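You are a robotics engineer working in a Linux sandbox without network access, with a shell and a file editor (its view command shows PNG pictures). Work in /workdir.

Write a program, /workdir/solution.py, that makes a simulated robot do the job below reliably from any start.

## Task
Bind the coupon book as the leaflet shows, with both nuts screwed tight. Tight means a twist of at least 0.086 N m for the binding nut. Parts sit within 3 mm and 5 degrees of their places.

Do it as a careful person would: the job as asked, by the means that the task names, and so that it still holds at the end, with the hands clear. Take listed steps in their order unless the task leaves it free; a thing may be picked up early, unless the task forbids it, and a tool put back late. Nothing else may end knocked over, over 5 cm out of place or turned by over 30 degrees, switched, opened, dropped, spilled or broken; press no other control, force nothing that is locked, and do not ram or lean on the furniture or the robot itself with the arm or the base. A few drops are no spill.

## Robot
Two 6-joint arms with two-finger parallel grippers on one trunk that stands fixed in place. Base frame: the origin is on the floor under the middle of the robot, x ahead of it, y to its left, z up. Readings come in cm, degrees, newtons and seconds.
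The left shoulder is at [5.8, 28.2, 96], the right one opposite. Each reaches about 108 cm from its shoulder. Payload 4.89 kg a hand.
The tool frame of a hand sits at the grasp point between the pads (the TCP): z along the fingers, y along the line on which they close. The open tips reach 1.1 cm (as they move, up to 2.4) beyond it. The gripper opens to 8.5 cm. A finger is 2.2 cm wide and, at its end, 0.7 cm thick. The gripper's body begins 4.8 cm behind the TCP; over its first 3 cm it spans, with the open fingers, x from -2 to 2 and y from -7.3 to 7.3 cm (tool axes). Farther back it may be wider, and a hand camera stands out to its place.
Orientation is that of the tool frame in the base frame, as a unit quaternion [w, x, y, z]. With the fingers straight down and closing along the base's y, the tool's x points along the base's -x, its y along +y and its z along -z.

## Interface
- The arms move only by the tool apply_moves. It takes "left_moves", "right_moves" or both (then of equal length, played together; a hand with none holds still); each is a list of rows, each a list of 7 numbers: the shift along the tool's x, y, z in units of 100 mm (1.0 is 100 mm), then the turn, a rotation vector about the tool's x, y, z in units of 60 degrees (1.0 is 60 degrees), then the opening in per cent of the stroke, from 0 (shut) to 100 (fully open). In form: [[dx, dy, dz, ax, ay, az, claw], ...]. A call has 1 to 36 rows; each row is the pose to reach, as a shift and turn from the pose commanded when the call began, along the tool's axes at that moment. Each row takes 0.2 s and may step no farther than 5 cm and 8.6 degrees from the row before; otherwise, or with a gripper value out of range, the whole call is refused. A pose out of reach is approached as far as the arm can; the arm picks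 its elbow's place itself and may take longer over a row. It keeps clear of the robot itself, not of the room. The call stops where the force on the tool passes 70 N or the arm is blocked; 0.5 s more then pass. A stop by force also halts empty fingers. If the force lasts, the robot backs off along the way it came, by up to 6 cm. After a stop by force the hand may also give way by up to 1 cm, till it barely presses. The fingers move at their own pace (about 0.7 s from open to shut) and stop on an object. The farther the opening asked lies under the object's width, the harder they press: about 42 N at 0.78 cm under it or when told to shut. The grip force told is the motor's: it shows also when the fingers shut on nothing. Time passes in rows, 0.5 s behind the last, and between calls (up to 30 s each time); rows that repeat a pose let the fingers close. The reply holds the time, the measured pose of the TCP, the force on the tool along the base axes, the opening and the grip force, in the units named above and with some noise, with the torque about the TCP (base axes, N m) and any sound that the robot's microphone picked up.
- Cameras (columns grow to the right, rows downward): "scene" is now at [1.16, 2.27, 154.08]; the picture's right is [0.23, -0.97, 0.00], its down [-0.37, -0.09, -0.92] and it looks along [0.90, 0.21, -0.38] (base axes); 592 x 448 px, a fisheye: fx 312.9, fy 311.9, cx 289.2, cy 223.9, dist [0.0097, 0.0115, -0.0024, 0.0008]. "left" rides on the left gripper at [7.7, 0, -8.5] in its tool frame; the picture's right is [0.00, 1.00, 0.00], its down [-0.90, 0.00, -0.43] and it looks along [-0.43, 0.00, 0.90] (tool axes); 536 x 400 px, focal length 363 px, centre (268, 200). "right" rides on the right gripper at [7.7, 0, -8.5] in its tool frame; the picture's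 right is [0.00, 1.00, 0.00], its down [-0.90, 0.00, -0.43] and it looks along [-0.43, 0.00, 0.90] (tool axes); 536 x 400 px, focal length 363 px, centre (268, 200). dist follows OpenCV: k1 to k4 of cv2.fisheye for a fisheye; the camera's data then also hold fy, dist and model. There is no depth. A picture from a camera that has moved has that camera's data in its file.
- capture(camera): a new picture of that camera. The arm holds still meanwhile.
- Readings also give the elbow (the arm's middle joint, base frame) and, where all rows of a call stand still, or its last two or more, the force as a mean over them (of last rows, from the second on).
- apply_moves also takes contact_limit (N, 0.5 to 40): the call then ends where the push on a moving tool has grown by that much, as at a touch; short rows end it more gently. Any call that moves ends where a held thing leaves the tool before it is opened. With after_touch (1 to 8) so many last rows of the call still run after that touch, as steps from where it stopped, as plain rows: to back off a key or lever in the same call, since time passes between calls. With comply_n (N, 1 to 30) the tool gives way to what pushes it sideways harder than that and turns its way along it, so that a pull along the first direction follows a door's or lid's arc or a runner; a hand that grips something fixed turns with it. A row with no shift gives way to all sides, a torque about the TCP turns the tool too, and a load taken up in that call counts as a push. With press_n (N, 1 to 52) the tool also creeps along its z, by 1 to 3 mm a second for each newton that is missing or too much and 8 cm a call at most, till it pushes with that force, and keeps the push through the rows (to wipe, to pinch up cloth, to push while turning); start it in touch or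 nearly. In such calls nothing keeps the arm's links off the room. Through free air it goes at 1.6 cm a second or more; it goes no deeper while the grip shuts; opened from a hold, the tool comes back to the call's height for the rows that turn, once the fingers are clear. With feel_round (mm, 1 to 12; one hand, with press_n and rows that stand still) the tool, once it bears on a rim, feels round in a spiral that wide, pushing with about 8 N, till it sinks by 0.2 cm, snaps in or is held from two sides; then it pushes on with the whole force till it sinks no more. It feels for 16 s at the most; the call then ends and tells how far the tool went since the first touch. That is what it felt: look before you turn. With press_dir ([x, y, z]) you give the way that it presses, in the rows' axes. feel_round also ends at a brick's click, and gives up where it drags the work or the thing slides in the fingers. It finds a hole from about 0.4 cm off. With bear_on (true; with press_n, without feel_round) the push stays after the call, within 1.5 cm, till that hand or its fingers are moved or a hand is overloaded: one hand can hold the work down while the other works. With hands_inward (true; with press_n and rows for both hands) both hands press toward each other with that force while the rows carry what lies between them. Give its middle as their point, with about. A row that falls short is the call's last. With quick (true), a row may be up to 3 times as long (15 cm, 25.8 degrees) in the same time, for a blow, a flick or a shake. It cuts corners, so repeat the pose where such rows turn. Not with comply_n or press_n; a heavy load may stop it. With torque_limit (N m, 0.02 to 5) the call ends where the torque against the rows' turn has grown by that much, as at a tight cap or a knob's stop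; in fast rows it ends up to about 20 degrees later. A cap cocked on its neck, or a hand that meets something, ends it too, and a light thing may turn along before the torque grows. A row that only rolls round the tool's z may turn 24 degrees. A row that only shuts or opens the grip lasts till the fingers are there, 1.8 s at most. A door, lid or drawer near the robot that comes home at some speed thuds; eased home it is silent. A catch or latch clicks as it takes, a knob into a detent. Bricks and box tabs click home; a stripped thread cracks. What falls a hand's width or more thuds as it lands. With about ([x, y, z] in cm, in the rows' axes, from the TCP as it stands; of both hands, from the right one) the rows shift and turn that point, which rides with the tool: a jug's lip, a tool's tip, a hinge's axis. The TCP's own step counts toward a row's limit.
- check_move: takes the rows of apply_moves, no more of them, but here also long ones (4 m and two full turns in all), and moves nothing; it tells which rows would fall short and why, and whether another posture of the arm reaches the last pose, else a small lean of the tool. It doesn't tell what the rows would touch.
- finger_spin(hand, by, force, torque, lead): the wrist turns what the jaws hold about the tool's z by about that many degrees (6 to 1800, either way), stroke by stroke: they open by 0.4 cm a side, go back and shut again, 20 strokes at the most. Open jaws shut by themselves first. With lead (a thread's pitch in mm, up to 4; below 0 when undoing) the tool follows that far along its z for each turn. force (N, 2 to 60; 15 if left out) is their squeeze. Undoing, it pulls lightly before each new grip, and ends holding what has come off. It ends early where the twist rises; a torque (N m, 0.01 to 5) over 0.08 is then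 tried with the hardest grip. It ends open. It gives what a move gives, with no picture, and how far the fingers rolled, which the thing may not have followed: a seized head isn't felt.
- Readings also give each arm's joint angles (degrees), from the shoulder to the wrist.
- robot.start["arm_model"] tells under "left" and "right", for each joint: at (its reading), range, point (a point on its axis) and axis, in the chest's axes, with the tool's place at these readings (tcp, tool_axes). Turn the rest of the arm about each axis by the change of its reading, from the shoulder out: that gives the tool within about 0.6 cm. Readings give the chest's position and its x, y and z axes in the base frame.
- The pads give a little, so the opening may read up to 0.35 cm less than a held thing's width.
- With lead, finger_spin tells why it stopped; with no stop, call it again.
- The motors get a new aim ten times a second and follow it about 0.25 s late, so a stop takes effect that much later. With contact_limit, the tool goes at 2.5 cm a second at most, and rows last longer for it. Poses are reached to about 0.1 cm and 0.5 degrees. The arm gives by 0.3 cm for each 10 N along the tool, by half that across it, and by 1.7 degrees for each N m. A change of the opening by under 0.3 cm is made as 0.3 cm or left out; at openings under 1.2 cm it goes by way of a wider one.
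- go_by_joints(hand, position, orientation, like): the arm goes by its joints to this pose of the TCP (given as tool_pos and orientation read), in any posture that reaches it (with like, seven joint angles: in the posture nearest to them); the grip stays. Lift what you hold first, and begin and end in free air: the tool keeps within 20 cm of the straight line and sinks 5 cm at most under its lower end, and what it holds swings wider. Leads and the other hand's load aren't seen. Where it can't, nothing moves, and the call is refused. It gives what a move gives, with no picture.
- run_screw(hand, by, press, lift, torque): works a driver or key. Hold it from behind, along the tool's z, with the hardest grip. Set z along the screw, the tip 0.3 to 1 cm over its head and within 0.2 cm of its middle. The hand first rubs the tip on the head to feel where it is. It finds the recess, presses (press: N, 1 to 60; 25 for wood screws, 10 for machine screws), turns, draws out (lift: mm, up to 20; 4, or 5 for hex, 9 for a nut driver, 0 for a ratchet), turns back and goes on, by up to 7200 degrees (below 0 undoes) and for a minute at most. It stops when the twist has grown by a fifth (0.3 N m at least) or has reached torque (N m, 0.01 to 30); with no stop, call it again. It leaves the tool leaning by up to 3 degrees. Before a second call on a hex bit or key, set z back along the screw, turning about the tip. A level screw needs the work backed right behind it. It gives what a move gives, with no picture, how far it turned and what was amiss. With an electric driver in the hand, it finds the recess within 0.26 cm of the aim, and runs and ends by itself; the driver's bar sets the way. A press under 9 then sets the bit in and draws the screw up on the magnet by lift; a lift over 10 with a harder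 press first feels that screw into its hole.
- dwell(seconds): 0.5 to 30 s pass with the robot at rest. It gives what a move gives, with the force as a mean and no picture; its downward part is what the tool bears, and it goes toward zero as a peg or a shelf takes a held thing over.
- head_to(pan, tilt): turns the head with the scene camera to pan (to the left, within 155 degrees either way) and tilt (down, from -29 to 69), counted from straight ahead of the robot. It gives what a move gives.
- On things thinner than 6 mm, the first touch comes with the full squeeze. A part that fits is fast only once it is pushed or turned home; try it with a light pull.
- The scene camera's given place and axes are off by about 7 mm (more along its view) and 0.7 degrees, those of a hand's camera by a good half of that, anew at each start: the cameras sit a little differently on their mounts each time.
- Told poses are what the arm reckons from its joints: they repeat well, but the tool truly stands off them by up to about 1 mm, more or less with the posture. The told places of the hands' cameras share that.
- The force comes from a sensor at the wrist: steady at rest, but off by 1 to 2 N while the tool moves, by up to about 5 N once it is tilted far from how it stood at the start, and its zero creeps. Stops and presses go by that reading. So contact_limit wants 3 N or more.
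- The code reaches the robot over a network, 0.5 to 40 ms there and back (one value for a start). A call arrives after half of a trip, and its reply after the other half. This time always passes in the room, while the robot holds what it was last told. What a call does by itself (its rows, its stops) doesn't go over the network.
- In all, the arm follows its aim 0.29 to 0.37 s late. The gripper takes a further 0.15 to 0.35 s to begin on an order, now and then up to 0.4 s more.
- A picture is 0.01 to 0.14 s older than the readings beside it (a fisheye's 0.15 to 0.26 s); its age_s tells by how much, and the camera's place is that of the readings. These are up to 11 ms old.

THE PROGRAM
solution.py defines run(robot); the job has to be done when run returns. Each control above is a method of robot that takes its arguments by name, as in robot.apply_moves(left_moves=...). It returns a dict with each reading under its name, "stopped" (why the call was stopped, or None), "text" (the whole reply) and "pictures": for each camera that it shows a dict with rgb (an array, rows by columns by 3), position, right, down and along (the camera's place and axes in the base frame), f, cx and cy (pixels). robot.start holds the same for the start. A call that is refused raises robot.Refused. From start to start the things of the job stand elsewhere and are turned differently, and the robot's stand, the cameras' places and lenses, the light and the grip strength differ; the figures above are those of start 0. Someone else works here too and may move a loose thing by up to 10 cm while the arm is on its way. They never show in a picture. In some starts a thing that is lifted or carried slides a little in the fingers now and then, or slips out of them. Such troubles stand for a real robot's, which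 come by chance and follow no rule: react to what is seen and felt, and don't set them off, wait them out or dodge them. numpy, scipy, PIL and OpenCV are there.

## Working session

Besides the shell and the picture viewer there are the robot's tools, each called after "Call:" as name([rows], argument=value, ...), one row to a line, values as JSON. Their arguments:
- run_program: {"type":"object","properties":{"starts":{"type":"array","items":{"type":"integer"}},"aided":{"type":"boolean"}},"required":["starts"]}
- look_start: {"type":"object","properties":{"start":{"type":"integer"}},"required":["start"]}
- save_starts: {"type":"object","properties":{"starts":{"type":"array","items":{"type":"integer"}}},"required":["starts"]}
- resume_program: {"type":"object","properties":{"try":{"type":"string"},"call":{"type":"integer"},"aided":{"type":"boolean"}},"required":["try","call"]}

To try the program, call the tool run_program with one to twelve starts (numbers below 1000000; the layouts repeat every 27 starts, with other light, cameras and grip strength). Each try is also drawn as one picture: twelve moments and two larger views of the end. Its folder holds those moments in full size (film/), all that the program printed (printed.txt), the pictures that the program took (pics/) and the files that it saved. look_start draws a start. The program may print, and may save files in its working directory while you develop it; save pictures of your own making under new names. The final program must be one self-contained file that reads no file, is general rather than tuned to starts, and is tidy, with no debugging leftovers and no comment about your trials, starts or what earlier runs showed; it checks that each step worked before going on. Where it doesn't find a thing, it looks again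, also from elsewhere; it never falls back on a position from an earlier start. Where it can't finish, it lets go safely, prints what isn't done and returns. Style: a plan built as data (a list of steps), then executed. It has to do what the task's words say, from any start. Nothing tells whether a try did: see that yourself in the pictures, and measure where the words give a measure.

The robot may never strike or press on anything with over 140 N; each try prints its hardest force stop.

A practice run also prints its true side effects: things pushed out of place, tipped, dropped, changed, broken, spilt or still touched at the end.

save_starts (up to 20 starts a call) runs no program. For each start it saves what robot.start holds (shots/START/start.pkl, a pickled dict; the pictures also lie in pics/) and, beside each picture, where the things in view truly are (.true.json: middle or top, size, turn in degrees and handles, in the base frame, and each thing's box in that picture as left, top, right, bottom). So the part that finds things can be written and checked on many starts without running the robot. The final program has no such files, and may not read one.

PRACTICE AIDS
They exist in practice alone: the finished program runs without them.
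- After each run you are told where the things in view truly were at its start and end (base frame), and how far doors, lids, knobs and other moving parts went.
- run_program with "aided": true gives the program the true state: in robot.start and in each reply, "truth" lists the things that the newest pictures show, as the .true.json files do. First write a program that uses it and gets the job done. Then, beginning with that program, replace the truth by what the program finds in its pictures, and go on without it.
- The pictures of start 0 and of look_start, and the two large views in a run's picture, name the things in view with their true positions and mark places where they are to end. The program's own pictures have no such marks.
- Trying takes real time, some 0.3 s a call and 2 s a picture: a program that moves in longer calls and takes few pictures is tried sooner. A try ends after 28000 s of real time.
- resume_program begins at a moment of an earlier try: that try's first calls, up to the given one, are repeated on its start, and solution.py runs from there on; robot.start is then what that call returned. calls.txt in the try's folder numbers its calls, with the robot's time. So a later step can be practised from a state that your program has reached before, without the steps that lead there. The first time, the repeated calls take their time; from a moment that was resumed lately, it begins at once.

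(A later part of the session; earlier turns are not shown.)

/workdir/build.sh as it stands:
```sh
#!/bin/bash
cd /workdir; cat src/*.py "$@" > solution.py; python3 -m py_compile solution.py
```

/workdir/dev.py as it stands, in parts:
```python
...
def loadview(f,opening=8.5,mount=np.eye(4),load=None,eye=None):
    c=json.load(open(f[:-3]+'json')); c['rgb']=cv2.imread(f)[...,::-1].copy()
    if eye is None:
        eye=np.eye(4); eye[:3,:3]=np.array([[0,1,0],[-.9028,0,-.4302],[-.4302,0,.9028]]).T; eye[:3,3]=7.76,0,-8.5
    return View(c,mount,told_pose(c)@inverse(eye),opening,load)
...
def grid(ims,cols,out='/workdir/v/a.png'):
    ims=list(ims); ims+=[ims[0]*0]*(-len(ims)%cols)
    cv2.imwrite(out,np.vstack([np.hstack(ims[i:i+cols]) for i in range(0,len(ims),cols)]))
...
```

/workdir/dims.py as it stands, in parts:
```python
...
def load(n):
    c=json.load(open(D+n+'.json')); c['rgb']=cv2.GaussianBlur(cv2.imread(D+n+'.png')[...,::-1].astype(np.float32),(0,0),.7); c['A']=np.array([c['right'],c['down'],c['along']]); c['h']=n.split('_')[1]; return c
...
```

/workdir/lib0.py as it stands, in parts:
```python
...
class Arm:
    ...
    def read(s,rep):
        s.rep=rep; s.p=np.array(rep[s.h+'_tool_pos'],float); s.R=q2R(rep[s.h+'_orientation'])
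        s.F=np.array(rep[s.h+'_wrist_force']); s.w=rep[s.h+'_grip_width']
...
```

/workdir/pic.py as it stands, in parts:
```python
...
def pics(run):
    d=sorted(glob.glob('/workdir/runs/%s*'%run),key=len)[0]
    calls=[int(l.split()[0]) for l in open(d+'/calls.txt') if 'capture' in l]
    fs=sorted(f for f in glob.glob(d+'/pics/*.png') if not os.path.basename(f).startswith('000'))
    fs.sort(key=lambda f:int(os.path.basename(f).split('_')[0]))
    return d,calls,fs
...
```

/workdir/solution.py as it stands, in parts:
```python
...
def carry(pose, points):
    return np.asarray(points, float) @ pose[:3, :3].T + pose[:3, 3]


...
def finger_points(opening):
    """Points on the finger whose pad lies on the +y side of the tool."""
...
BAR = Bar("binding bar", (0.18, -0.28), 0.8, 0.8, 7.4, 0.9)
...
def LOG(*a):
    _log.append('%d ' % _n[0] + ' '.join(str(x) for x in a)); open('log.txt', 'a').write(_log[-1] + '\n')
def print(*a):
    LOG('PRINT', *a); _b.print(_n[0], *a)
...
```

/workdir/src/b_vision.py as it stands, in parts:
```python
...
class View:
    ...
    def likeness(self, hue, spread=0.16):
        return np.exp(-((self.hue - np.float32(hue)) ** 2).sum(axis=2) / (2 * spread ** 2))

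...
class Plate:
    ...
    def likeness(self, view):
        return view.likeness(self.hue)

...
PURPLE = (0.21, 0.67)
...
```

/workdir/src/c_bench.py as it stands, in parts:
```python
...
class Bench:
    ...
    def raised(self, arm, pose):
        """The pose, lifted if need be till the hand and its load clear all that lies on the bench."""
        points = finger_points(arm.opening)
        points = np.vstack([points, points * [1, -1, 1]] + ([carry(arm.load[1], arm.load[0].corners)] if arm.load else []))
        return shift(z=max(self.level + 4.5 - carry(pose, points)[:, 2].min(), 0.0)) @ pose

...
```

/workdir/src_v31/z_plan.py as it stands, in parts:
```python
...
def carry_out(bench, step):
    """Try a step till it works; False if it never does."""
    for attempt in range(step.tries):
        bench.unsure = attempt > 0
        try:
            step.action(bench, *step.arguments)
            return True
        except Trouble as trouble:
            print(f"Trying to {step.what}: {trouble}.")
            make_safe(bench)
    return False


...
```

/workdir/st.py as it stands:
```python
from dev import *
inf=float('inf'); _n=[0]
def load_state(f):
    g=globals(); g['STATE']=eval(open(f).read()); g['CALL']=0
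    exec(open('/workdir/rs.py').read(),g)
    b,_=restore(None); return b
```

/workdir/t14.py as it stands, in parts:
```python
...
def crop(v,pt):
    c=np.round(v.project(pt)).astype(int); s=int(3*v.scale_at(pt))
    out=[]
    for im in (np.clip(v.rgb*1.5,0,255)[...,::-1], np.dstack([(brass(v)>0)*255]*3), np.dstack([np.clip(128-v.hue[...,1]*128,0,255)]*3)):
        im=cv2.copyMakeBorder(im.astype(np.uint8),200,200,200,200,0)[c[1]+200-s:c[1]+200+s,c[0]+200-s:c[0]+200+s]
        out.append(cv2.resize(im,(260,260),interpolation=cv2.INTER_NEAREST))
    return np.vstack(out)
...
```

```bash
cd /workdir && ./build.sh && awk 'length>120 {print FILENAME":"FNR": "$0}' src/*.py; python3 - <<'EOF'
import ast,re
s=open('solution.py').read(); t=ast.parse(s)
names=set()
for n in ast.walk(t):
    if isinstance(n,(ast.FunctionDef,ast.ClassDef)): names.add(n.name)
    if isinstance(n,ast.Name) and isinstance(n.ctx,ast.Store): names.add(n.id)
    if isinstance(n,ast.Attribute) and isinstance(n.ctx,ast.Store): names.add(n.attr)
    if isinstance(n,ast.alias): names.add(n.asname or n.name)
print([n for n in names if len(re.findall(r'\b'+re.escape(n)+r'\b',s))<2])
loads={n.id for n in ast.walk(t) if isinstance(n,ast.Name) and isinstance(n.ctx,ast.Load)}|{n.attr for n in ast.walk(t) if isinstance(n,ast.Attribute) and isinstance(n.ctx,ast.Load)}
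print([n for n in names if n not in loads])
for f in ast.walk(t):
    if isinstance(f,ast.FunctionDef):
        used={n.id for n in ast.walk(f) if isinstance(n,ast.Name) and isinstance(n.ctx,ast.Load)}
        st={n.id for n in ast.walk(f) if isinstance(n,ast.Name) and isinstance(n.ctx,ast.Store)}|{a.arg for a in f.args.args}
        if st-used-{'_','self'}: print(f.name,st-used-{'_','self'})
print(len(s.split('\n')))
EOF
sed -n '/^def pusher_behind/,/^def let_go/p' solution.py
```

```text
src/c_bench.py:94:         points = np.vstack([points, points * [1, -1, 1]] + ([carry(arm.load[1], arm.load[0].corners)] if arm.load else []))
src/c_bench.py:236:     spread = np.vstack([middle] + [carry(pose, plate.outline) for plate, pose in bench.loose.items() if plate is not BAR])
['run']
['run', '_']
1822
def pusher_behind(bench, thing, rim, heading, ways):
    """Tool poses, with their cost, from which the shut fingers can go these ways and meet the rim."""
    roofs, solid = bench.roofs(but=thing), bench.roofs(but=thing, nuts=False)
    ahead, across = turn(z=heading)[:3, :2].T
    for aside, tilt in product((0.0, 0.5, -0.5), (0, -20, 20)):
        middle = rim.mean(axis=0) + aside * across
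        faced = rim[np.abs((rim - middle) @ across) < 1.1]
        rear = faced[faced @ ahead < (faced @ ahead).min() + 0.3]
        tips = shift(*middle + ((rear[0] - middle) @ ahead - 1.5) * ahead) @ tool_turn(heading % 180 - 90, tilt)
        tool = tips @ shift(z=-tip_reach(0.0))
        hand = carry(tool, hand_points(0.0))
        lift = 0.15 - min(headroom(hand, roofs), headroom(np.vstack(hand + ways[:, None]), solid))
        if tips[2, 3] + lift < rear[:, 2].max() - 0.1:
            yield abs(aside) + 0.1 * abs(tilt), shift(z=lift) @ tool


def pushes_on(bench, thing):
    """The ways to push a loose thing, as (cost, style, arm, tool pose, shift); the more room they give the cheaper."""
    pose = bench.loose[thing] if thing in bench.loose else shift(*thing.middle)
    roofs, solid = bench.roofs(but=thing), bench.roofs(but=thing, nuts=False)
    rim, foot = (carry(pose, thing.points - sunk * UP) for sunk in (0.0, thing.thick))
    rings = [carry(levelled(pose, bench.level + 0.1), (thing.points + room * thing.normals) * [1, 1, 0])
             for room in (0.0, 0.7, 1.4)]
    for yaw, length in product(range(0, 360, 90 if thing in bench.loose else 30), (3.0, 6.0)):
        ahead = turn(z=yaw_of(pose) + yaw)[:3, 0]
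        ways, way = np.outer(np.linspace(0.0, length + 0.8, 20), ahead), length * ahead
        if headroom(np.vstack(foot + ways[:, None]), solid, 0.02) < -0.45:
            continue
        off_board = (np.abs(carry(inverse(bench.board), rim + way)[:, :2]) > (BOARD.spine, BOARD.half)).mean()
        crowding = sum(headroom(part + way, roofs) < 0 for ring in rings for part in np.array_split(ring, 8))
        cost = crowding + 30 * off_board + 0.3 * length + 4 * bench.failed.count((thing.name, yaw))
        for (extra, tool), arm in product(pusher_behind(bench, thing, rim, yaw_of(pose) + yaw, ways), bench.arms):
            if arm.reaches(tool) and arm.reaches(shift(*ways[-1]) @ tool):
                yield cost + extra + 0.02 * arm.stretch(tool), (thing.name, yaw), arm, tool, ways[-1]


def push_clear(bench, thing):
    """Push a loose thing that is hard to take where it lies, or the nut beside such a nut, with the shut fingers."""
    things = [thing] if thing in bench.loose else [nut for nut in bench.nuts
                                                   if np.linalg.norm(nut.middle - thing.middle) < 4.0]
    options = [option for each in things for option in pushes_on(bench, each)]
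    if not options:
        return
    _, style, arm, tool, way = min(options, key=lambda option: option[0])
    bench.failed = [failure for failure in bench.failed if failure[0] is not thing] + [style]
    bench.use(arm).asked = 0.0
    bench.travel(arm, shift(z=2.0) @ tool)
    touched = arm.feel(tool, force=3.0)
    arm.feel(shift(*way + 0.15 * touched * UP) @ arm.aim, force=12.0 if thing.thick > 0.5 else 6.0)
    back = shift(*-0.4 * unit(way)) @ arm.aim
    bench.go(arm, back, shift(z=3.0) @ back, step=1.0)
    note_nuts(bench, all_of(sweep(bench)))
    if thing in bench.loose:
        bench.loose[thing] = shift(*way / 2) @ bench.loose[thing]
        find_plate(bench, thing)


def pick_plate(bench, plate, goal=None):
    """Take a loose plate by its long edges and lift it; returns the arm that has it."""
    if sum(failure[0] is plate for failure in bench.failed) >= 3:
        find_plate(bench, plate)
        push_clear(bench, plate)
    for _ in range(4):
        grip = choose_grip(bench, plate, bench.loose[plate], goal) if plate in bench.loose else None
        if grip is None:
            find_plate(bench, plate)
            continue
        arm, believed = bench.use(grip.arm), bench.loose[plate]
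        arm.asked = grip.width + 3.0
        bench.travel(arm, shift(z=6.0) @ believed @ grip.tool)
        if not see_plate(bench, plate, arm.look()):
            find_plate(bench, plate)
        elif np.abs(carry(bench.loose[plate], HOLES) - carry(believed, HOLES)).max() < 0.3:
            break
    else:
        push_clear(bench, plate)
        raise Trouble(f"no hand can get at the {plate.name}")
    bench.failed.append(grip.style)
    close_on(bench, arm, bench.loose[plate] @ grip.tool, grip.width, grip.grounded, plate.name)
    arm.load = (plate, inverse(arm.pose) @ bench.loose[plate])
    bench.go(arm, bench.raised(arm, arm.aim), step=1.2)
    see_load(bench, arm, arm.look())
    bench.failed.remove(grip.style)
    return arm


def let_go(bench, arm):
```

```bash
cd /workdir && python3 - <<'EOF'
def sub(f, a, b, n=1):
    s=open(f).read(); assert s.count(a)==n, (f,a,s.count(a)); open(f,'w').write(s.replace(a,b))
C='src/c_bench.py'
sub(C,'''        points = finger_points(arm.opening)
        points = np.vstack([points, points * [1, -1, 1]] + ([carry(arm.load[1], arm.load[0].corners)] if arm.load else []))
''','''        points = np.vstack([finger_points(arm.opening) * [1, side, 1] for side in (1, -1)])
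        if arm.load:
            points = np.vstack([points, carry(arm.load[1], arm.load[0].corners)])
''')
sub(C,'''    spread = np.vstack([middle] + [carry(pose, plate.outline) for plate, pose in bench.loose.items() if plate is not BAR])
''','''    cards = [carry(pose, plate.outline) for plate, pose in bench.loose.items() if plate is not BAR]
    spread = np.vstack([middle] + cards)
''')
sub('src/z_plan.py','except Trouble as trouble:','except (Trouble, ValueError) as trouble:')
EOF
./build.sh; rm -rf src_v36; cp -r src src_v36; cp solution.py v/solution_v36.py; grep -c "LOG\|_Spy" solution.py
```

```text
0
```

Call:
run_program(starts=[135,136,140,141,142,144,145,150,151,157,158,161])

```text
start 135: the program ran to its end; ended at 787 s after 402 calls; force stops 0; side effects: none; picture: runs/036_start135/film.png
truly, at the start (base frame, cm): blue coupon middle [76.3, 6.7, 75.6], turned -90.0 degrees; green coupon middle [67.4, -36.3, 75.6], turned -90.0 degrees; yellow coupon middle [67.5, 6.7, 75.6], turned -90.0 degrees; pink coupon middle [76.2, -36.3, 75.6], turned -90.0 degrees; front cover middle [85.5, 6.7, 75.6], turned -90.0 degrees; binding bar middle [86.2, -41.3, 75.0], turned -61.0 degrees; binding nut middle [94.8, -12.8, 75.0], turned -93.0 degrees; binding nut middle [93.1, -33.8, 75.2], turned 122.0 degrees; back cover middle [78.7, -14.8, 76.0], turned -90.0 degrees; brown work board middle [78.7, -14.8, 74.7], turned -90.0 degrees
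truly, at the end (base frame, cm): blue coupon middle [78.7, -14.9, 75.0], turned -90.0 degrees; green coupon middle [78.7, -14.9, 75.2], turned -90.0 degrees; yellow coupon middle [78.7, -14.9, 75.4], turned -90.0 degrees; pink coupon middle [78.7, -15.0, 75.6], turned -90.0 degrees; front cover middle [79.1, -14.8, 75.8], turned -91.0 degrees; binding bar middle [80.7, -14.9, 76.4], turned 90.0 degrees; binding nut middle [80.8, -9.9, 77.5], turned 134.0 degrees; back cover middle [78.8, -14.9, 76.0], turned -91.0 degrees; brown work board middle [78.7, -14.8, 74.7], turned -90.0 degrees
A nut is tight, with a twist of 0.165 N m.
A nut is tight, with a twist of 0.220 N m.

start 136: the program ran to its end; ended at 711 s after 371 calls; force stops 0; side effects: none; picture: runs/036_start136/film.png
truly, at the start (base frame, cm): blue coupon middle [76.3, 1.7, 75.6], turned -90.0 degrees; green coupon middle [67.4, -41.3, 75.6], turned -90.0 degrees; yellow coupon middle [67.5, 1.7, 75.6], turned -90.0 degrees; pink coupon middle [76.2, -41.3, 75.6], turned -90.0 degrees; front cover middle [85.5, 1.7, 75.6], turned -90.0 degrees; binding bar middle [90.8, -40.2, 75.0], turned 120.0 degrees; binding nut middle [69.4, -18.7, 75.2], turned 80.0 degrees; binding nut middle [69.5, -23.8, 75.2], turned -21.0 degrees; back cover middle [78.7, -19.8, 76.0], turned -90.0 degrees; brown work board middle [78.7, -19.8, 74.7], turned -90.0 degrees; coupon book leaflet middle [108.6, -19.1, 87.3], turned -94.0 degrees
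truly, at the end (base frame, cm): blue coupon middle [78.7, -19.8, 75.0], turned -90.0 degrees; yellow coupon middle [78.7, -19.8, 75.4], turned -90.0 degrees; front cover middle [79.1, -19.8, 75.8], turned -89.0 degrees; binding bar middle [80.7, -19.8, 76.4], turned -90.0 degrees; back cover middle [78.7, -19.8, 76.0], turned -90.0 degrees; brown work board middle [78.7, -19.8, 74.7], turned -90.0 degrees
A nut is tight, with a twist of 0.215 N m.
A nut is tight, with a twist of 0.195 N m.

start 140: the program ran to its end; ended at 814 s after 432 calls; force stops 0; side effects: none; picture: runs/036_start140/film.png
truly, at the start (base frame, cm): blue coupon middle [86.3, 21.7, 75.6], turned -90.0 degrees; green coupon middle [77.4, -21.3, 75.6], turned -90.0 degrees; yellow coupon middle [77.5, 21.7, 75.6], turned -90.0 degrees; pink coupon middle [86.2, -21.3, 75.6], turned -90.0 degrees; front cover middle [95.5, 21.7, 75.6], turned -90.0 degrees; binding bar middle [92.9, -24.1, 75.0], turned -81.0 degrees; binding nut middle [84.7, -10.3, 75.2], turned -33.0 degrees; binding nut middle [72.2, 11.2, 74.9], turned -75.0 degrees; back cover middle [88.7, 0.2, 76.0], turned -90.0 degrees; brown work board middle [88.7, 0.2, 74.7], turned -90.0 degrees
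truly, at the end (base frame, cm): blue coupon middle [88.8, 0.0, 75.0], turned -90.0 degrees; green coupon middle [88.7, 0.0, 75.2], turned -90.0 degrees; yellow coupon middle [88.7, 0.1, 75.4], turned -90.0 degrees; pink coupon middle [88.6, 0.0, 75.6], turned -90.0 degrees; front cover middle [89.0, 0.0, 75.8], turned -90.0 degrees; binding bar middle [90.7, 0.0, 76.4], turned -90.0 degrees; binding nut middle [90.7, -5.0, 77.5], turned -130.0 degrees
A nut is tight, with a twist of 0.180 N m.
Trying to screw the second nut tight: the binding nut slipped out of the fingers.
A nut is tight, with a twist of 0.175 N m.

start 141: the program ran to its end; ended at 759 s after 397 calls; force stops 0; side effects: none; picture: runs/036_start141/film.png
truly, at the start (base frame, cm): blue coupon middle [81.3, 21.7, 75.6], turned -90.0 degrees; green coupon middle [72.4, -21.3, 75.6], turned -90.0 degrees; yellow coupon middle [72.5, 21.7, 75.6], turned -90.0 degrees; pink coupon middle [81.2, -21.3, 75.6], turned -90.0 degrees; front cover middle [90.5, 21.7, 75.6], turned -90.0 degrees; binding bar middle [95.3, -17.0, 75.0], turned -75.0 degrees; binding nut middle [69.0, 7.6, 75.2], turned 49.0 degrees; binding nut middle [95.2, -1.9, 75.2], turned -46.0 degrees; back cover middle [83.7, 0.2, 76.0], turned -90.0 degrees; brown work board middle [83.7, 0.2, 74.7], turned -90.0 degrees
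truly, at the end (base frame, cm): front cover middle [84.1, 0.2, 75.8], turned -90.0 degrees; binding bar middle [85.8, 0.1, 76.4], turned -90.0 degrees; binding nut middle [85.8, 5.2, 77.5], turned -80.0 degrees; binding nut middle [85.7, -4.8, 77.5], turned 154.0 degrees
A nut is tight, with a twist of 0.230 N m.
A nut is tight, with a twist of 0.180 N m.

start 142: the program ran to its end; ended at 929 s after 480 calls; force stops 0; side effects: none; picture: runs/036_start142/film.png
truly, at the start (base frame, cm): blue coupon middle [76.3, 16.7, 75.6], turned -90.0 degrees; green coupon middle [67.4, -26.3, 75.6], turned -90.0 degrees; yellow coupon middle [67.5, 16.7, 75.6], turned -90.0 degrees; pink coupon middle [76.2, -26.3, 75.6], turned -90.0 degrees; front cover middle [85.5, 16.7, 75.6], turned -90.0 degrees; binding bar middle [64.0, -6.2, 75.0], turned 84.0 degrees; binding nut middle [95.0, 19.4, 74.9], turned 49.0 degrees; back cover middle [78.7, -4.8, 76.0], turned -90.0 degrees; brown work board middle [78.7, -4.8, 74.7], turned -90.0 degrees
truly, at the end (base frame, cm): blue coupon middle [78.8, -4.8, 75.0], turned -91.0 degrees; green coupon middle [78.7, -4.8, 75.2], turned -91.0 degrees; yellow coupon middle [78.8, -4.8, 75.4], turned -91.0 degrees; pink coupon middle [78.8, -4.9, 75.6], turned -91.0 degrees; front cover middle [79.1, -4.9, 75.8], turned -91.0 degrees; binding bar middle [80.8, -4.9, 76.4], turned 89.0 degrees; binding nut middle [80.9, 0.1, 77.5], turned 25.0 degrees; binding nut middle [80.7, -9.9, 77.5], turned -76.0 degrees
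Trying to screw the first nut tight: the binding nut slipped out of the fingers.
A nut is tight, with a twist of 0.185 N m.
A nut is tight, with a twist of 0.190 N m.

start 144: the program ran to its end; ended at 690 s after 362 calls; force stops 0; side effects: none; picture: runs/036_start144/film.png
truly, at the start (base frame, cm): blue coupon middle [86.3, 6.7, 75.6], turned -90.0 degrees; green coupon middle [77.4, -36.3, 75.6], turned -90.0 degrees; yellow coupon middle [77.5, 6.7, 75.6], turned -90.0 degrees; pink coupon middle [86.2, -36.3, 75.6], turned -90.0 degrees; front cover middle [95.5, 6.7, 75.6], turned -90.0 degrees; binding bar middle [96.4, -25.2, 75.0], turned 179.0 degrees; binding nut middle [93.1, -33.1, 75.2], turned -95.0 degrees; binding nut middle [79.5, -18.9, 75.2], turned 138.0 degrees; back cover middle [88.7, -14.8, 76.0], turned -90.0 degrees
truly, at the end (base frame, cm): blue coupon middle [88.6, -14.9, 75.0], turned -90.0 degrees; green coupon middle [88.6, -14.9, 75.2], turned -90.0 degrees; yellow coupon middle [88.6, -14.9, 75.4], turned -90.0 degrees; pink coupon middle [88.6, -14.9, 75.6], turned -90.0 degrees; front cover middle [89.0, -14.9, 75.8], turned -90.0 degrees; binding bar middle [90.6, -15.0, 76.4], turned 90.0 degrees; binding nut middle [90.7, -9.9, 77.5], turned 10.0 degrees
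A nut is tight, with a twist of 0.185 N m.
A nut is tight, with a twist of 0.170 N m.

start 145: the program ran to its end; ended at 685 s after 368 calls; force stops 0; side effects: none; picture: runs/036_start145/film.png
truly, at the start (base frame, cm): blue coupon middle [81.3, 6.7, 75.6], turned -90.0 degrees; green coupon middle [72.4, -36.3, 75.6], turned -90.0 degrees; yellow coupon middle [72.5, 6.7, 75.6], turned -90.0 degrees; pink coupon middle [81.2, -36.3, 75.6], turned -90.0 degrees; front cover middle [90.5, 6.7, 75.6], turned -90.0 degrees; binding bar middle [75.6, -12.8, 75.0], turned -80.0 degrees; binding nut middle [65.8, 5.0, 74.6], turned 89.0 degrees; binding nut middle [96.4, -39.2, 75.2], turned 16.0 degrees; back cover middle [83.7, -14.8, 76.0], turned -90.0 degrees; brown work board middle [83.7, -14.8, 74.7], turned -90.0 degrees
truly, at the end (base frame, cm): blue coupon middle [83.6, -14.8, 75.0], turned -90.0 degrees; green coupon middle [83.6, -14.8, 75.2], turned -90.0 degrees; yellow coupon middle [83.6, -14.8, 75.4], turned -90.0 degrees; pink coupon middle [83.6, -14.8, 75.6], turned -90.0 degrees; front cover middle [84.0, -14.8, 75.8], turned -90.0 degrees; binding bar middle [85.6, -14.8, 76.4], turned -90.0 degrees
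A nut is tight, with a twist of 0.165 N m.
A nut is tight, with a twist of 0.230 N m.

start 150: the program ran to its end; ended at 780 s after 410 calls; force stops 0; side effects: none; picture: runs/036_start150/film.png
truly, at the start (base frame, cm): blue coupon middle [81.3, 6.7, 75.6], turned -90.0 degrees; green coupon middle [72.4, -36.3, 75.6], turned -90.0 degrees; yellow coupon middle [72.5, 6.7, 75.6], turned -90.0 degrees; pink coupon middle [81.2, -36.3, 75.6], turned -90.0 degrees; front cover middle [90.5, 6.7, 75.6], turned -90.0 degrees; binding bar middle [93.7, -33.9, 75.0], turned -168.0 degrees; binding nut middle [66.9, -10.9, 74.9], turned 71.0 degrees; binding nut middle [93.7, -22.4, 75.2], turned -99.0 degrees; back cover middle [83.7, -14.8, 76.0], turned -90.0 degrees; brown work board middle [83.7, -14.8, 74.7], turned -90.0 degrees
truly, at the end (base frame, cm): blue coupon middle [83.6, -14.8, 75.0], turned -90.0 degrees; green coupon middle [83.6, -14.8, 75.2], turned -90.0 degrees; yellow coupon middle [83.7, -14.8, 75.4], turned -90.0 degrees; pink coupon middle [83.7, -14.8, 75.6], turned -90.0 degrees; front cover middle [84.1, -14.8, 75.8], turned -90.0 degrees; binding bar middle [85.7, -14.8, 76.4], turned 90.0 degrees; binding nut middle [85.8, -9.8, 77.5], turned -149.0 degrees; binding nut middle [85.7, -19.8, 77.5], turned 124.0 degrees
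Trying to put the blue coupon on the posts: the blue coupon slipped out of the fingers.
A nut is tight, with a twist of 0.185 N m.
A nut is tight, with a twist of 0.185 N m.

start 151: the program ran to its end; ended at 777 s after 407 calls; force stops 0; side effects: none; picture: runs/036_start151/film.png
truly, at the start (base frame, cm): blue coupon middle [86.3, 6.7, 75.6], turned -90.0 degrees; green coupon middle [77.4, -36.3, 75.6], turned -90.0 degrees; yellow coupon middle [77.5, 6.7, 75.6], turned -90.0 degrees; pink coupon middle [86.2, -36.3, 75.6], turned -90.0 degrees; front cover middle [95.5, 6.7, 75.6], turned -90.0 degrees; binding bar middle [92.8, -32.7, 75.0], turned -77.0 degrees; binding nut middle [80.0, -23.6, 75.2], turned -19.0 degrees; binding nut middle [72.7, -9.0, 75.0], turned 119.0 degrees; back cover middle [88.7, -14.8, 76.0], turned -90.0 degrees; brown work board middle [88.7, -14.8, 74.7], turned -90.0 degrees
truly, at the end (base frame, cm): blue coupon middle [88.6, -15.0, 75.0], turned -89.0 degrees; green coupon middle [88.6, -14.9, 75.2], turned -89.0 degrees; yellow coupon middle [88.6, -14.9, 75.4], turned -89.0 degrees; pink coupon middle [88.6, -14.9, 75.6], turned -89.0 degrees; front cover middle [89.0, -14.8, 75.8], turned -89.0 degrees; binding bar middle [90.6, -14.9, 76.4], turned 91.0 degrees; binding nut middle [90.7, -9.9, 77.5], turned -147.0 degrees; binding nut middle [90.7, -19.9, 77.5], turned 67.0 degrees
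A nut is tight, with a twist of 0.190 N m.
A nut is tight, with a twist of 0.205 N m.

start 157: the program ran to its end; ended at 715 s after 381 calls; force stops 0; side effects: none; picture: runs/036_start157/film.png
truly, at the start (base frame, cm): blue coupon middle [76.3, 1.7, 75.6], turned -90.0 degrees; green coupon middle [67.4, -41.3, 75.6], turned -90.0 degrees; yellow coupon middle [67.4, 1.7, 75.6], turned -90.0 degrees; pink coupon middle [76.3, -41.3, 75.6], turned -90.0 degrees; front cover middle [85.4, 1.7, 75.6], turned -90.0 degrees; binding bar middle [87.4, -41.9, 75.0], turned 55.0 degrees; binding nut middle [91.8, -17.3, 75.2], turned 6.0 degrees; back cover middle [78.7, -19.8, 76.0], turned -90.0 degrees; brown work board middle [78.7, -19.8, 74.7], turned -90.0 degrees
truly, at the end (base frame, cm): blue coupon middle [78.7, -19.9, 75.0], turned -90.0 degrees; yellow coupon middle [78.7, -19.9, 75.4], turned -90.0 degrees; front cover middle [79.1, -19.9, 75.8], turned -90.0 degrees; binding bar middle [80.7, -19.9, 76.4], turned 90.0 degrees; back cover middle [78.8, -19.8, 76.0], turned -90.0 degrees; brown work board middle [78.7, -19.8, 74.7], turned -90.0 degrees
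Trying to put the binding bar on the posts: the fingers missed the binding bar.
A nut is tight, with a twist of 0.165 N m.
A nut is tight, with a twist of 0.180 N m.

start 158: the program ran to its end; ended at 814 s after 430 calls; force stops 0; side effects: none; picture: runs/036_start158/film.png
truly, at the start (base frame, cm): blue coupon middle [81.3, 16.7, 75.6], turned -90.0 degrees; green coupon middle [72.4, -26.3, 75.6], turned -90.0 degrees; yellow coupon middle [72.5, 16.7, 75.6], turned -90.0 degrees; pink coupon middle [81.2, -26.3, 75.6], turned -90.0 degrees; front cover middle [90.5, 16.7, 75.6], turned -90.0 degrees; binding bar middle [92.2, -33.1, 75.0], turned -102.0 degrees; binding nut middle [97.1, -13.2, 75.2], turned -3.0 degrees; binding nut middle [86.5, -17.6, 75.2], turned -4.0 degrees; back cover middle [83.7, -4.8, 76.0], turned -90.0 degrees; brown work board middle [83.7, -4.8, 74.7], turned -90.0 degrees
truly, at the end (base frame, cm): blue coupon middle [83.6, -4.8, 75.0], turned -90.0 degrees; green coupon middle [83.6, -4.8, 75.2], turned -90.0 degrees; yellow coupon middle [83.6, -4.8, 75.4], turned -90.0 degrees; pink coupon middle [83.6, -4.9, 75.6], turned -91.0 degrees; front cover middle [84.0, -4.9, 75.8], turned -91.0 degrees; binding bar middle [85.7, -4.9, 76.4], turned -91.0 degrees; binding nut middle [85.6, -9.9, 77.5], turned -165.0 degrees; binding nut middle [85.7, 0.1, 77.5], turned -127.0 degrees
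A nut is tight, with a twist of 0.165 N m.
A nut is tight, with a twist of 0.160 N m.

start 161: the program ran to its end; ended at 753 s after 393 calls; force stops 0; side effects: none; picture: runs/036_start161/film.png
truly, at the start (base frame, cm): blue coupon middle [86.3, 16.7, 75.6], turned -90.0 degrees; green coupon middle [77.4, -26.3, 75.6], turned -90.0 degrees; yellow coupon middle [77.5, 16.7, 75.6], turned -90.0 degrees; pink coupon middle [86.2, -26.3, 75.6], turned -90.0 degrees; front cover middle [95.5, 16.7, 75.6], turned -90.0 degrees; binding bar middle [74.9, -4.7, 75.0], turned -61.0 degrees; binding nut middle [82.9, -6.3, 75.2], turned 46.0 degrees; binding nut middle [91.2, -15.0, 75.2], turned 69.0 degrees
truly, at the end (base frame, cm): blue coupon middle [88.8, -4.6, 75.0], turned -91.0 degrees; green coupon middle [88.8, -4.8, 75.2], turned -90.0 degrees; yellow coupon middle [88.8, -4.7, 75.4], turned -90.0 degrees; pink coupon middle [88.8, -4.7, 75.6], turned -91.0 degrees; front cover middle [89.2, -4.7, 75.8], turned -91.0 degrees; binding bar middle [90.9, -4.8, 76.4], turned -90.0 degrees; binding nut middle [90.8, -9.7, 77.5], turned -75.0 degrees
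A nut is tight, with a twist of 0.185 N m.
A nut is tight, with a twist of 0.180 N m.
```

```bash
cd /workdir && cat > t18.py <<'EOF'
from t7 import *
from PIL import Image, ImageDraw
tiles=[]
for d in sorted(glob.glob('runs/%s_*'%sys.argv[1])):
    _,calls,fs=pic.pics(os.path.basename(d))
    best=None
    for f in fs[::-1][:14]:
        v=loadview(f); like=v.likeness(PURPLE)>0.5
        ys,xs=np.nonzero(like)
        if len(ys)>3000 and ys.min()>5 and ys.max()<392 and xs.min()>5 and xs.max()<530: best=f; break
    f=best or fs[-4]; im=Image.open(f).convert('RGB'); cx=int(np.median(xs)) if best else 268
    im=im.crop((cx-100,0,cx+120,400)); ImageDraw.Draw(im).text((3,3),d.split('_')[-1]+' '+f.split('/')[-1][:3]+'/'+fs[-1].split('/')[-1][:3],fill=(255,255,0)); tiles.append(np.array(im)[...,::-1])
grid(tiles,6)
EOF
python3 t18.py 036
```

```text
(no output)
```

View /workdir/v/a.png

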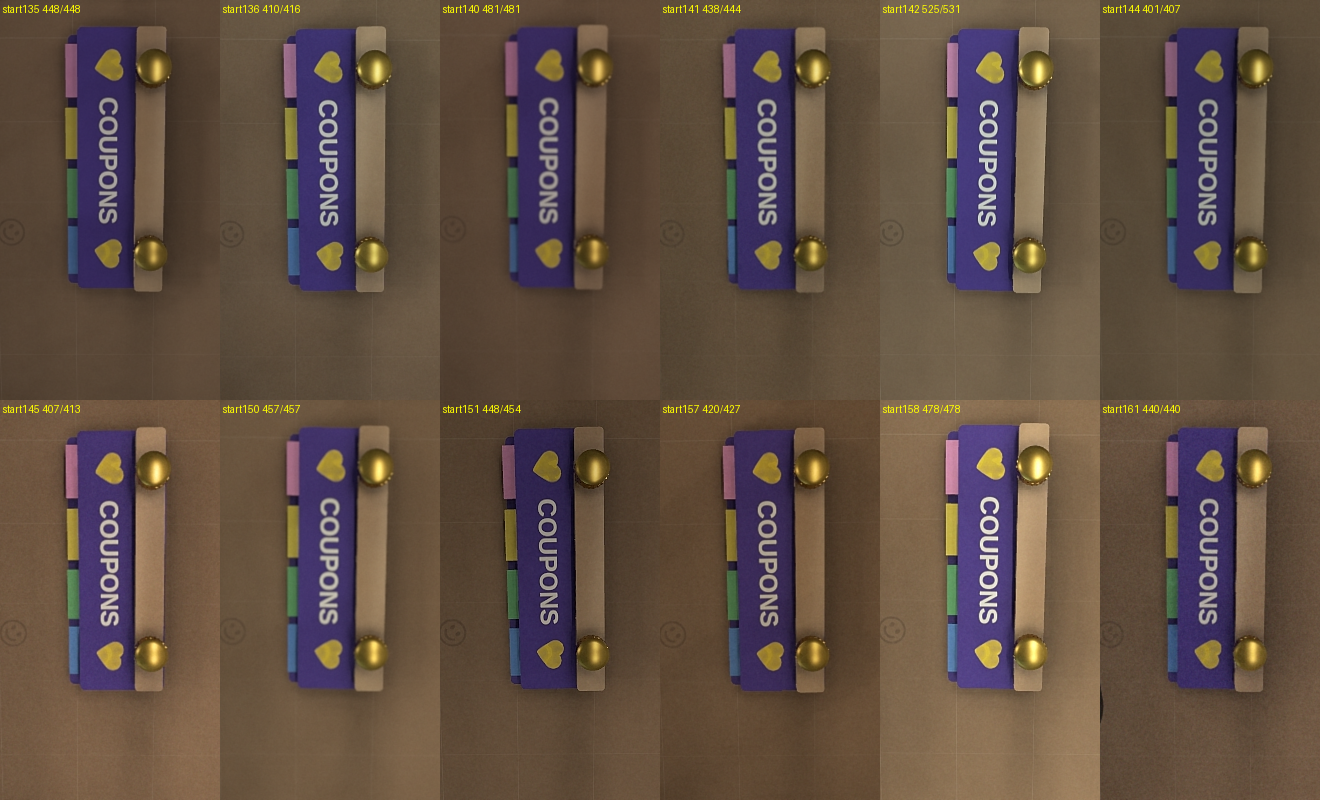

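View /workdir/runs/036_start157/film.png

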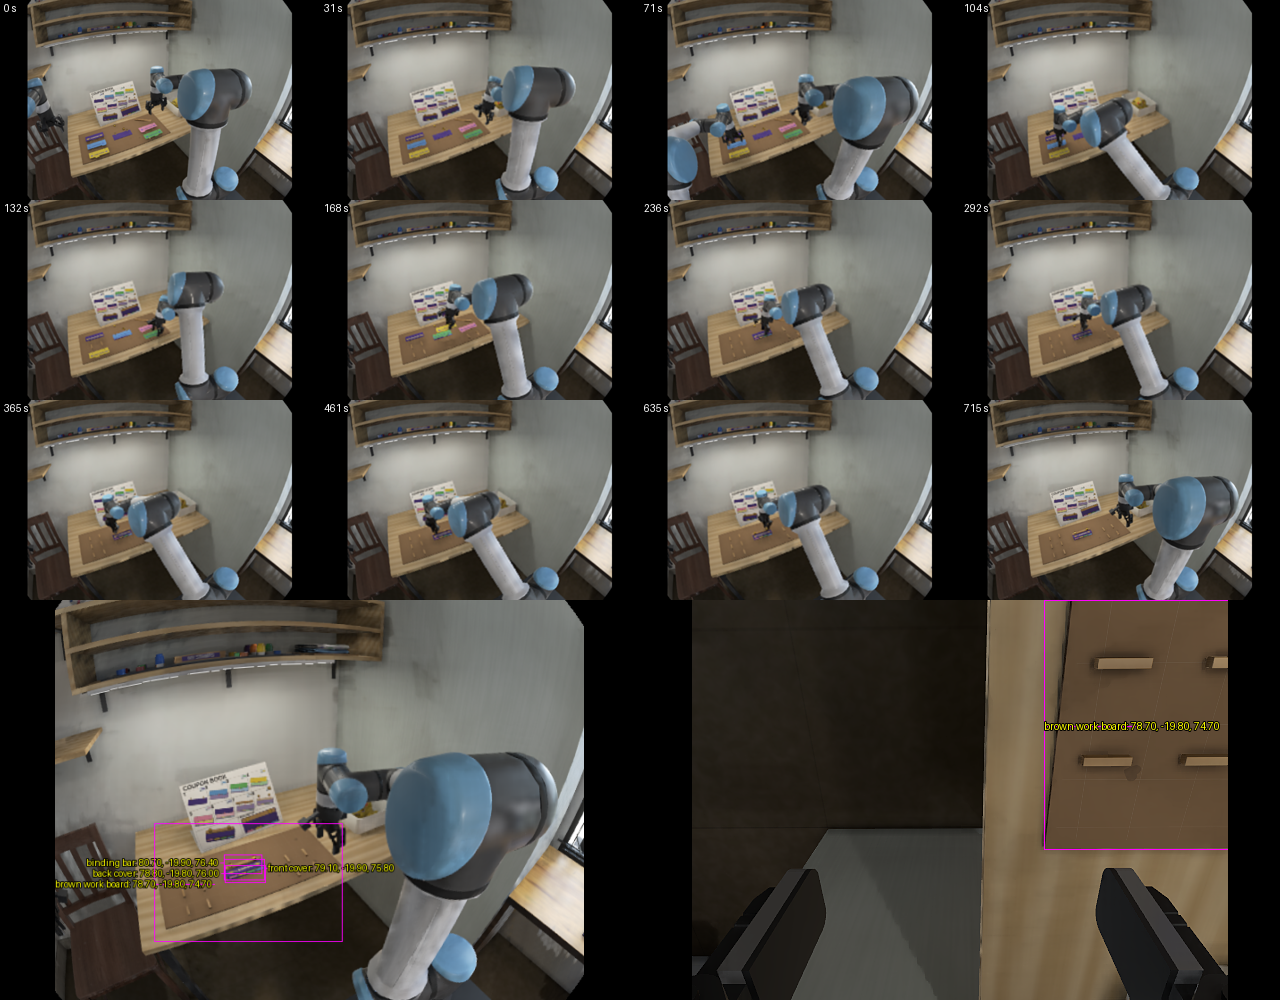

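```bash
cd /workdir && cat > t19.py <<'EOF'
from dev import *
tiles=[]
for s in range(40):
    try: d=json.load(open(f'shots/{s}/pics/000_scene.true.json'))
    except: continue
    im=cv2.imread(f'shots/{s}/pics/000_scene.png')
    t=[t for t in d['things'] if 'leaflet' in t['name']]
    if not t: continue
    box=[v for k,v in t[0].items() if 'box' in k][0]; l,u,r,b=[int(x) for x in box]
    c=im[max(u,0):b,max(l,0):r]
    if c.size: tiles.append(cv2.putText(cv2.resize(c,(260,220),interpolation=cv2.INTER_CUBIC),str(s),(3,15),0,.5,(0,0,255)))
print(len(tiles)); grid(tiles[:24],6)
EOF
python3 t19.py
```

```text
1
```

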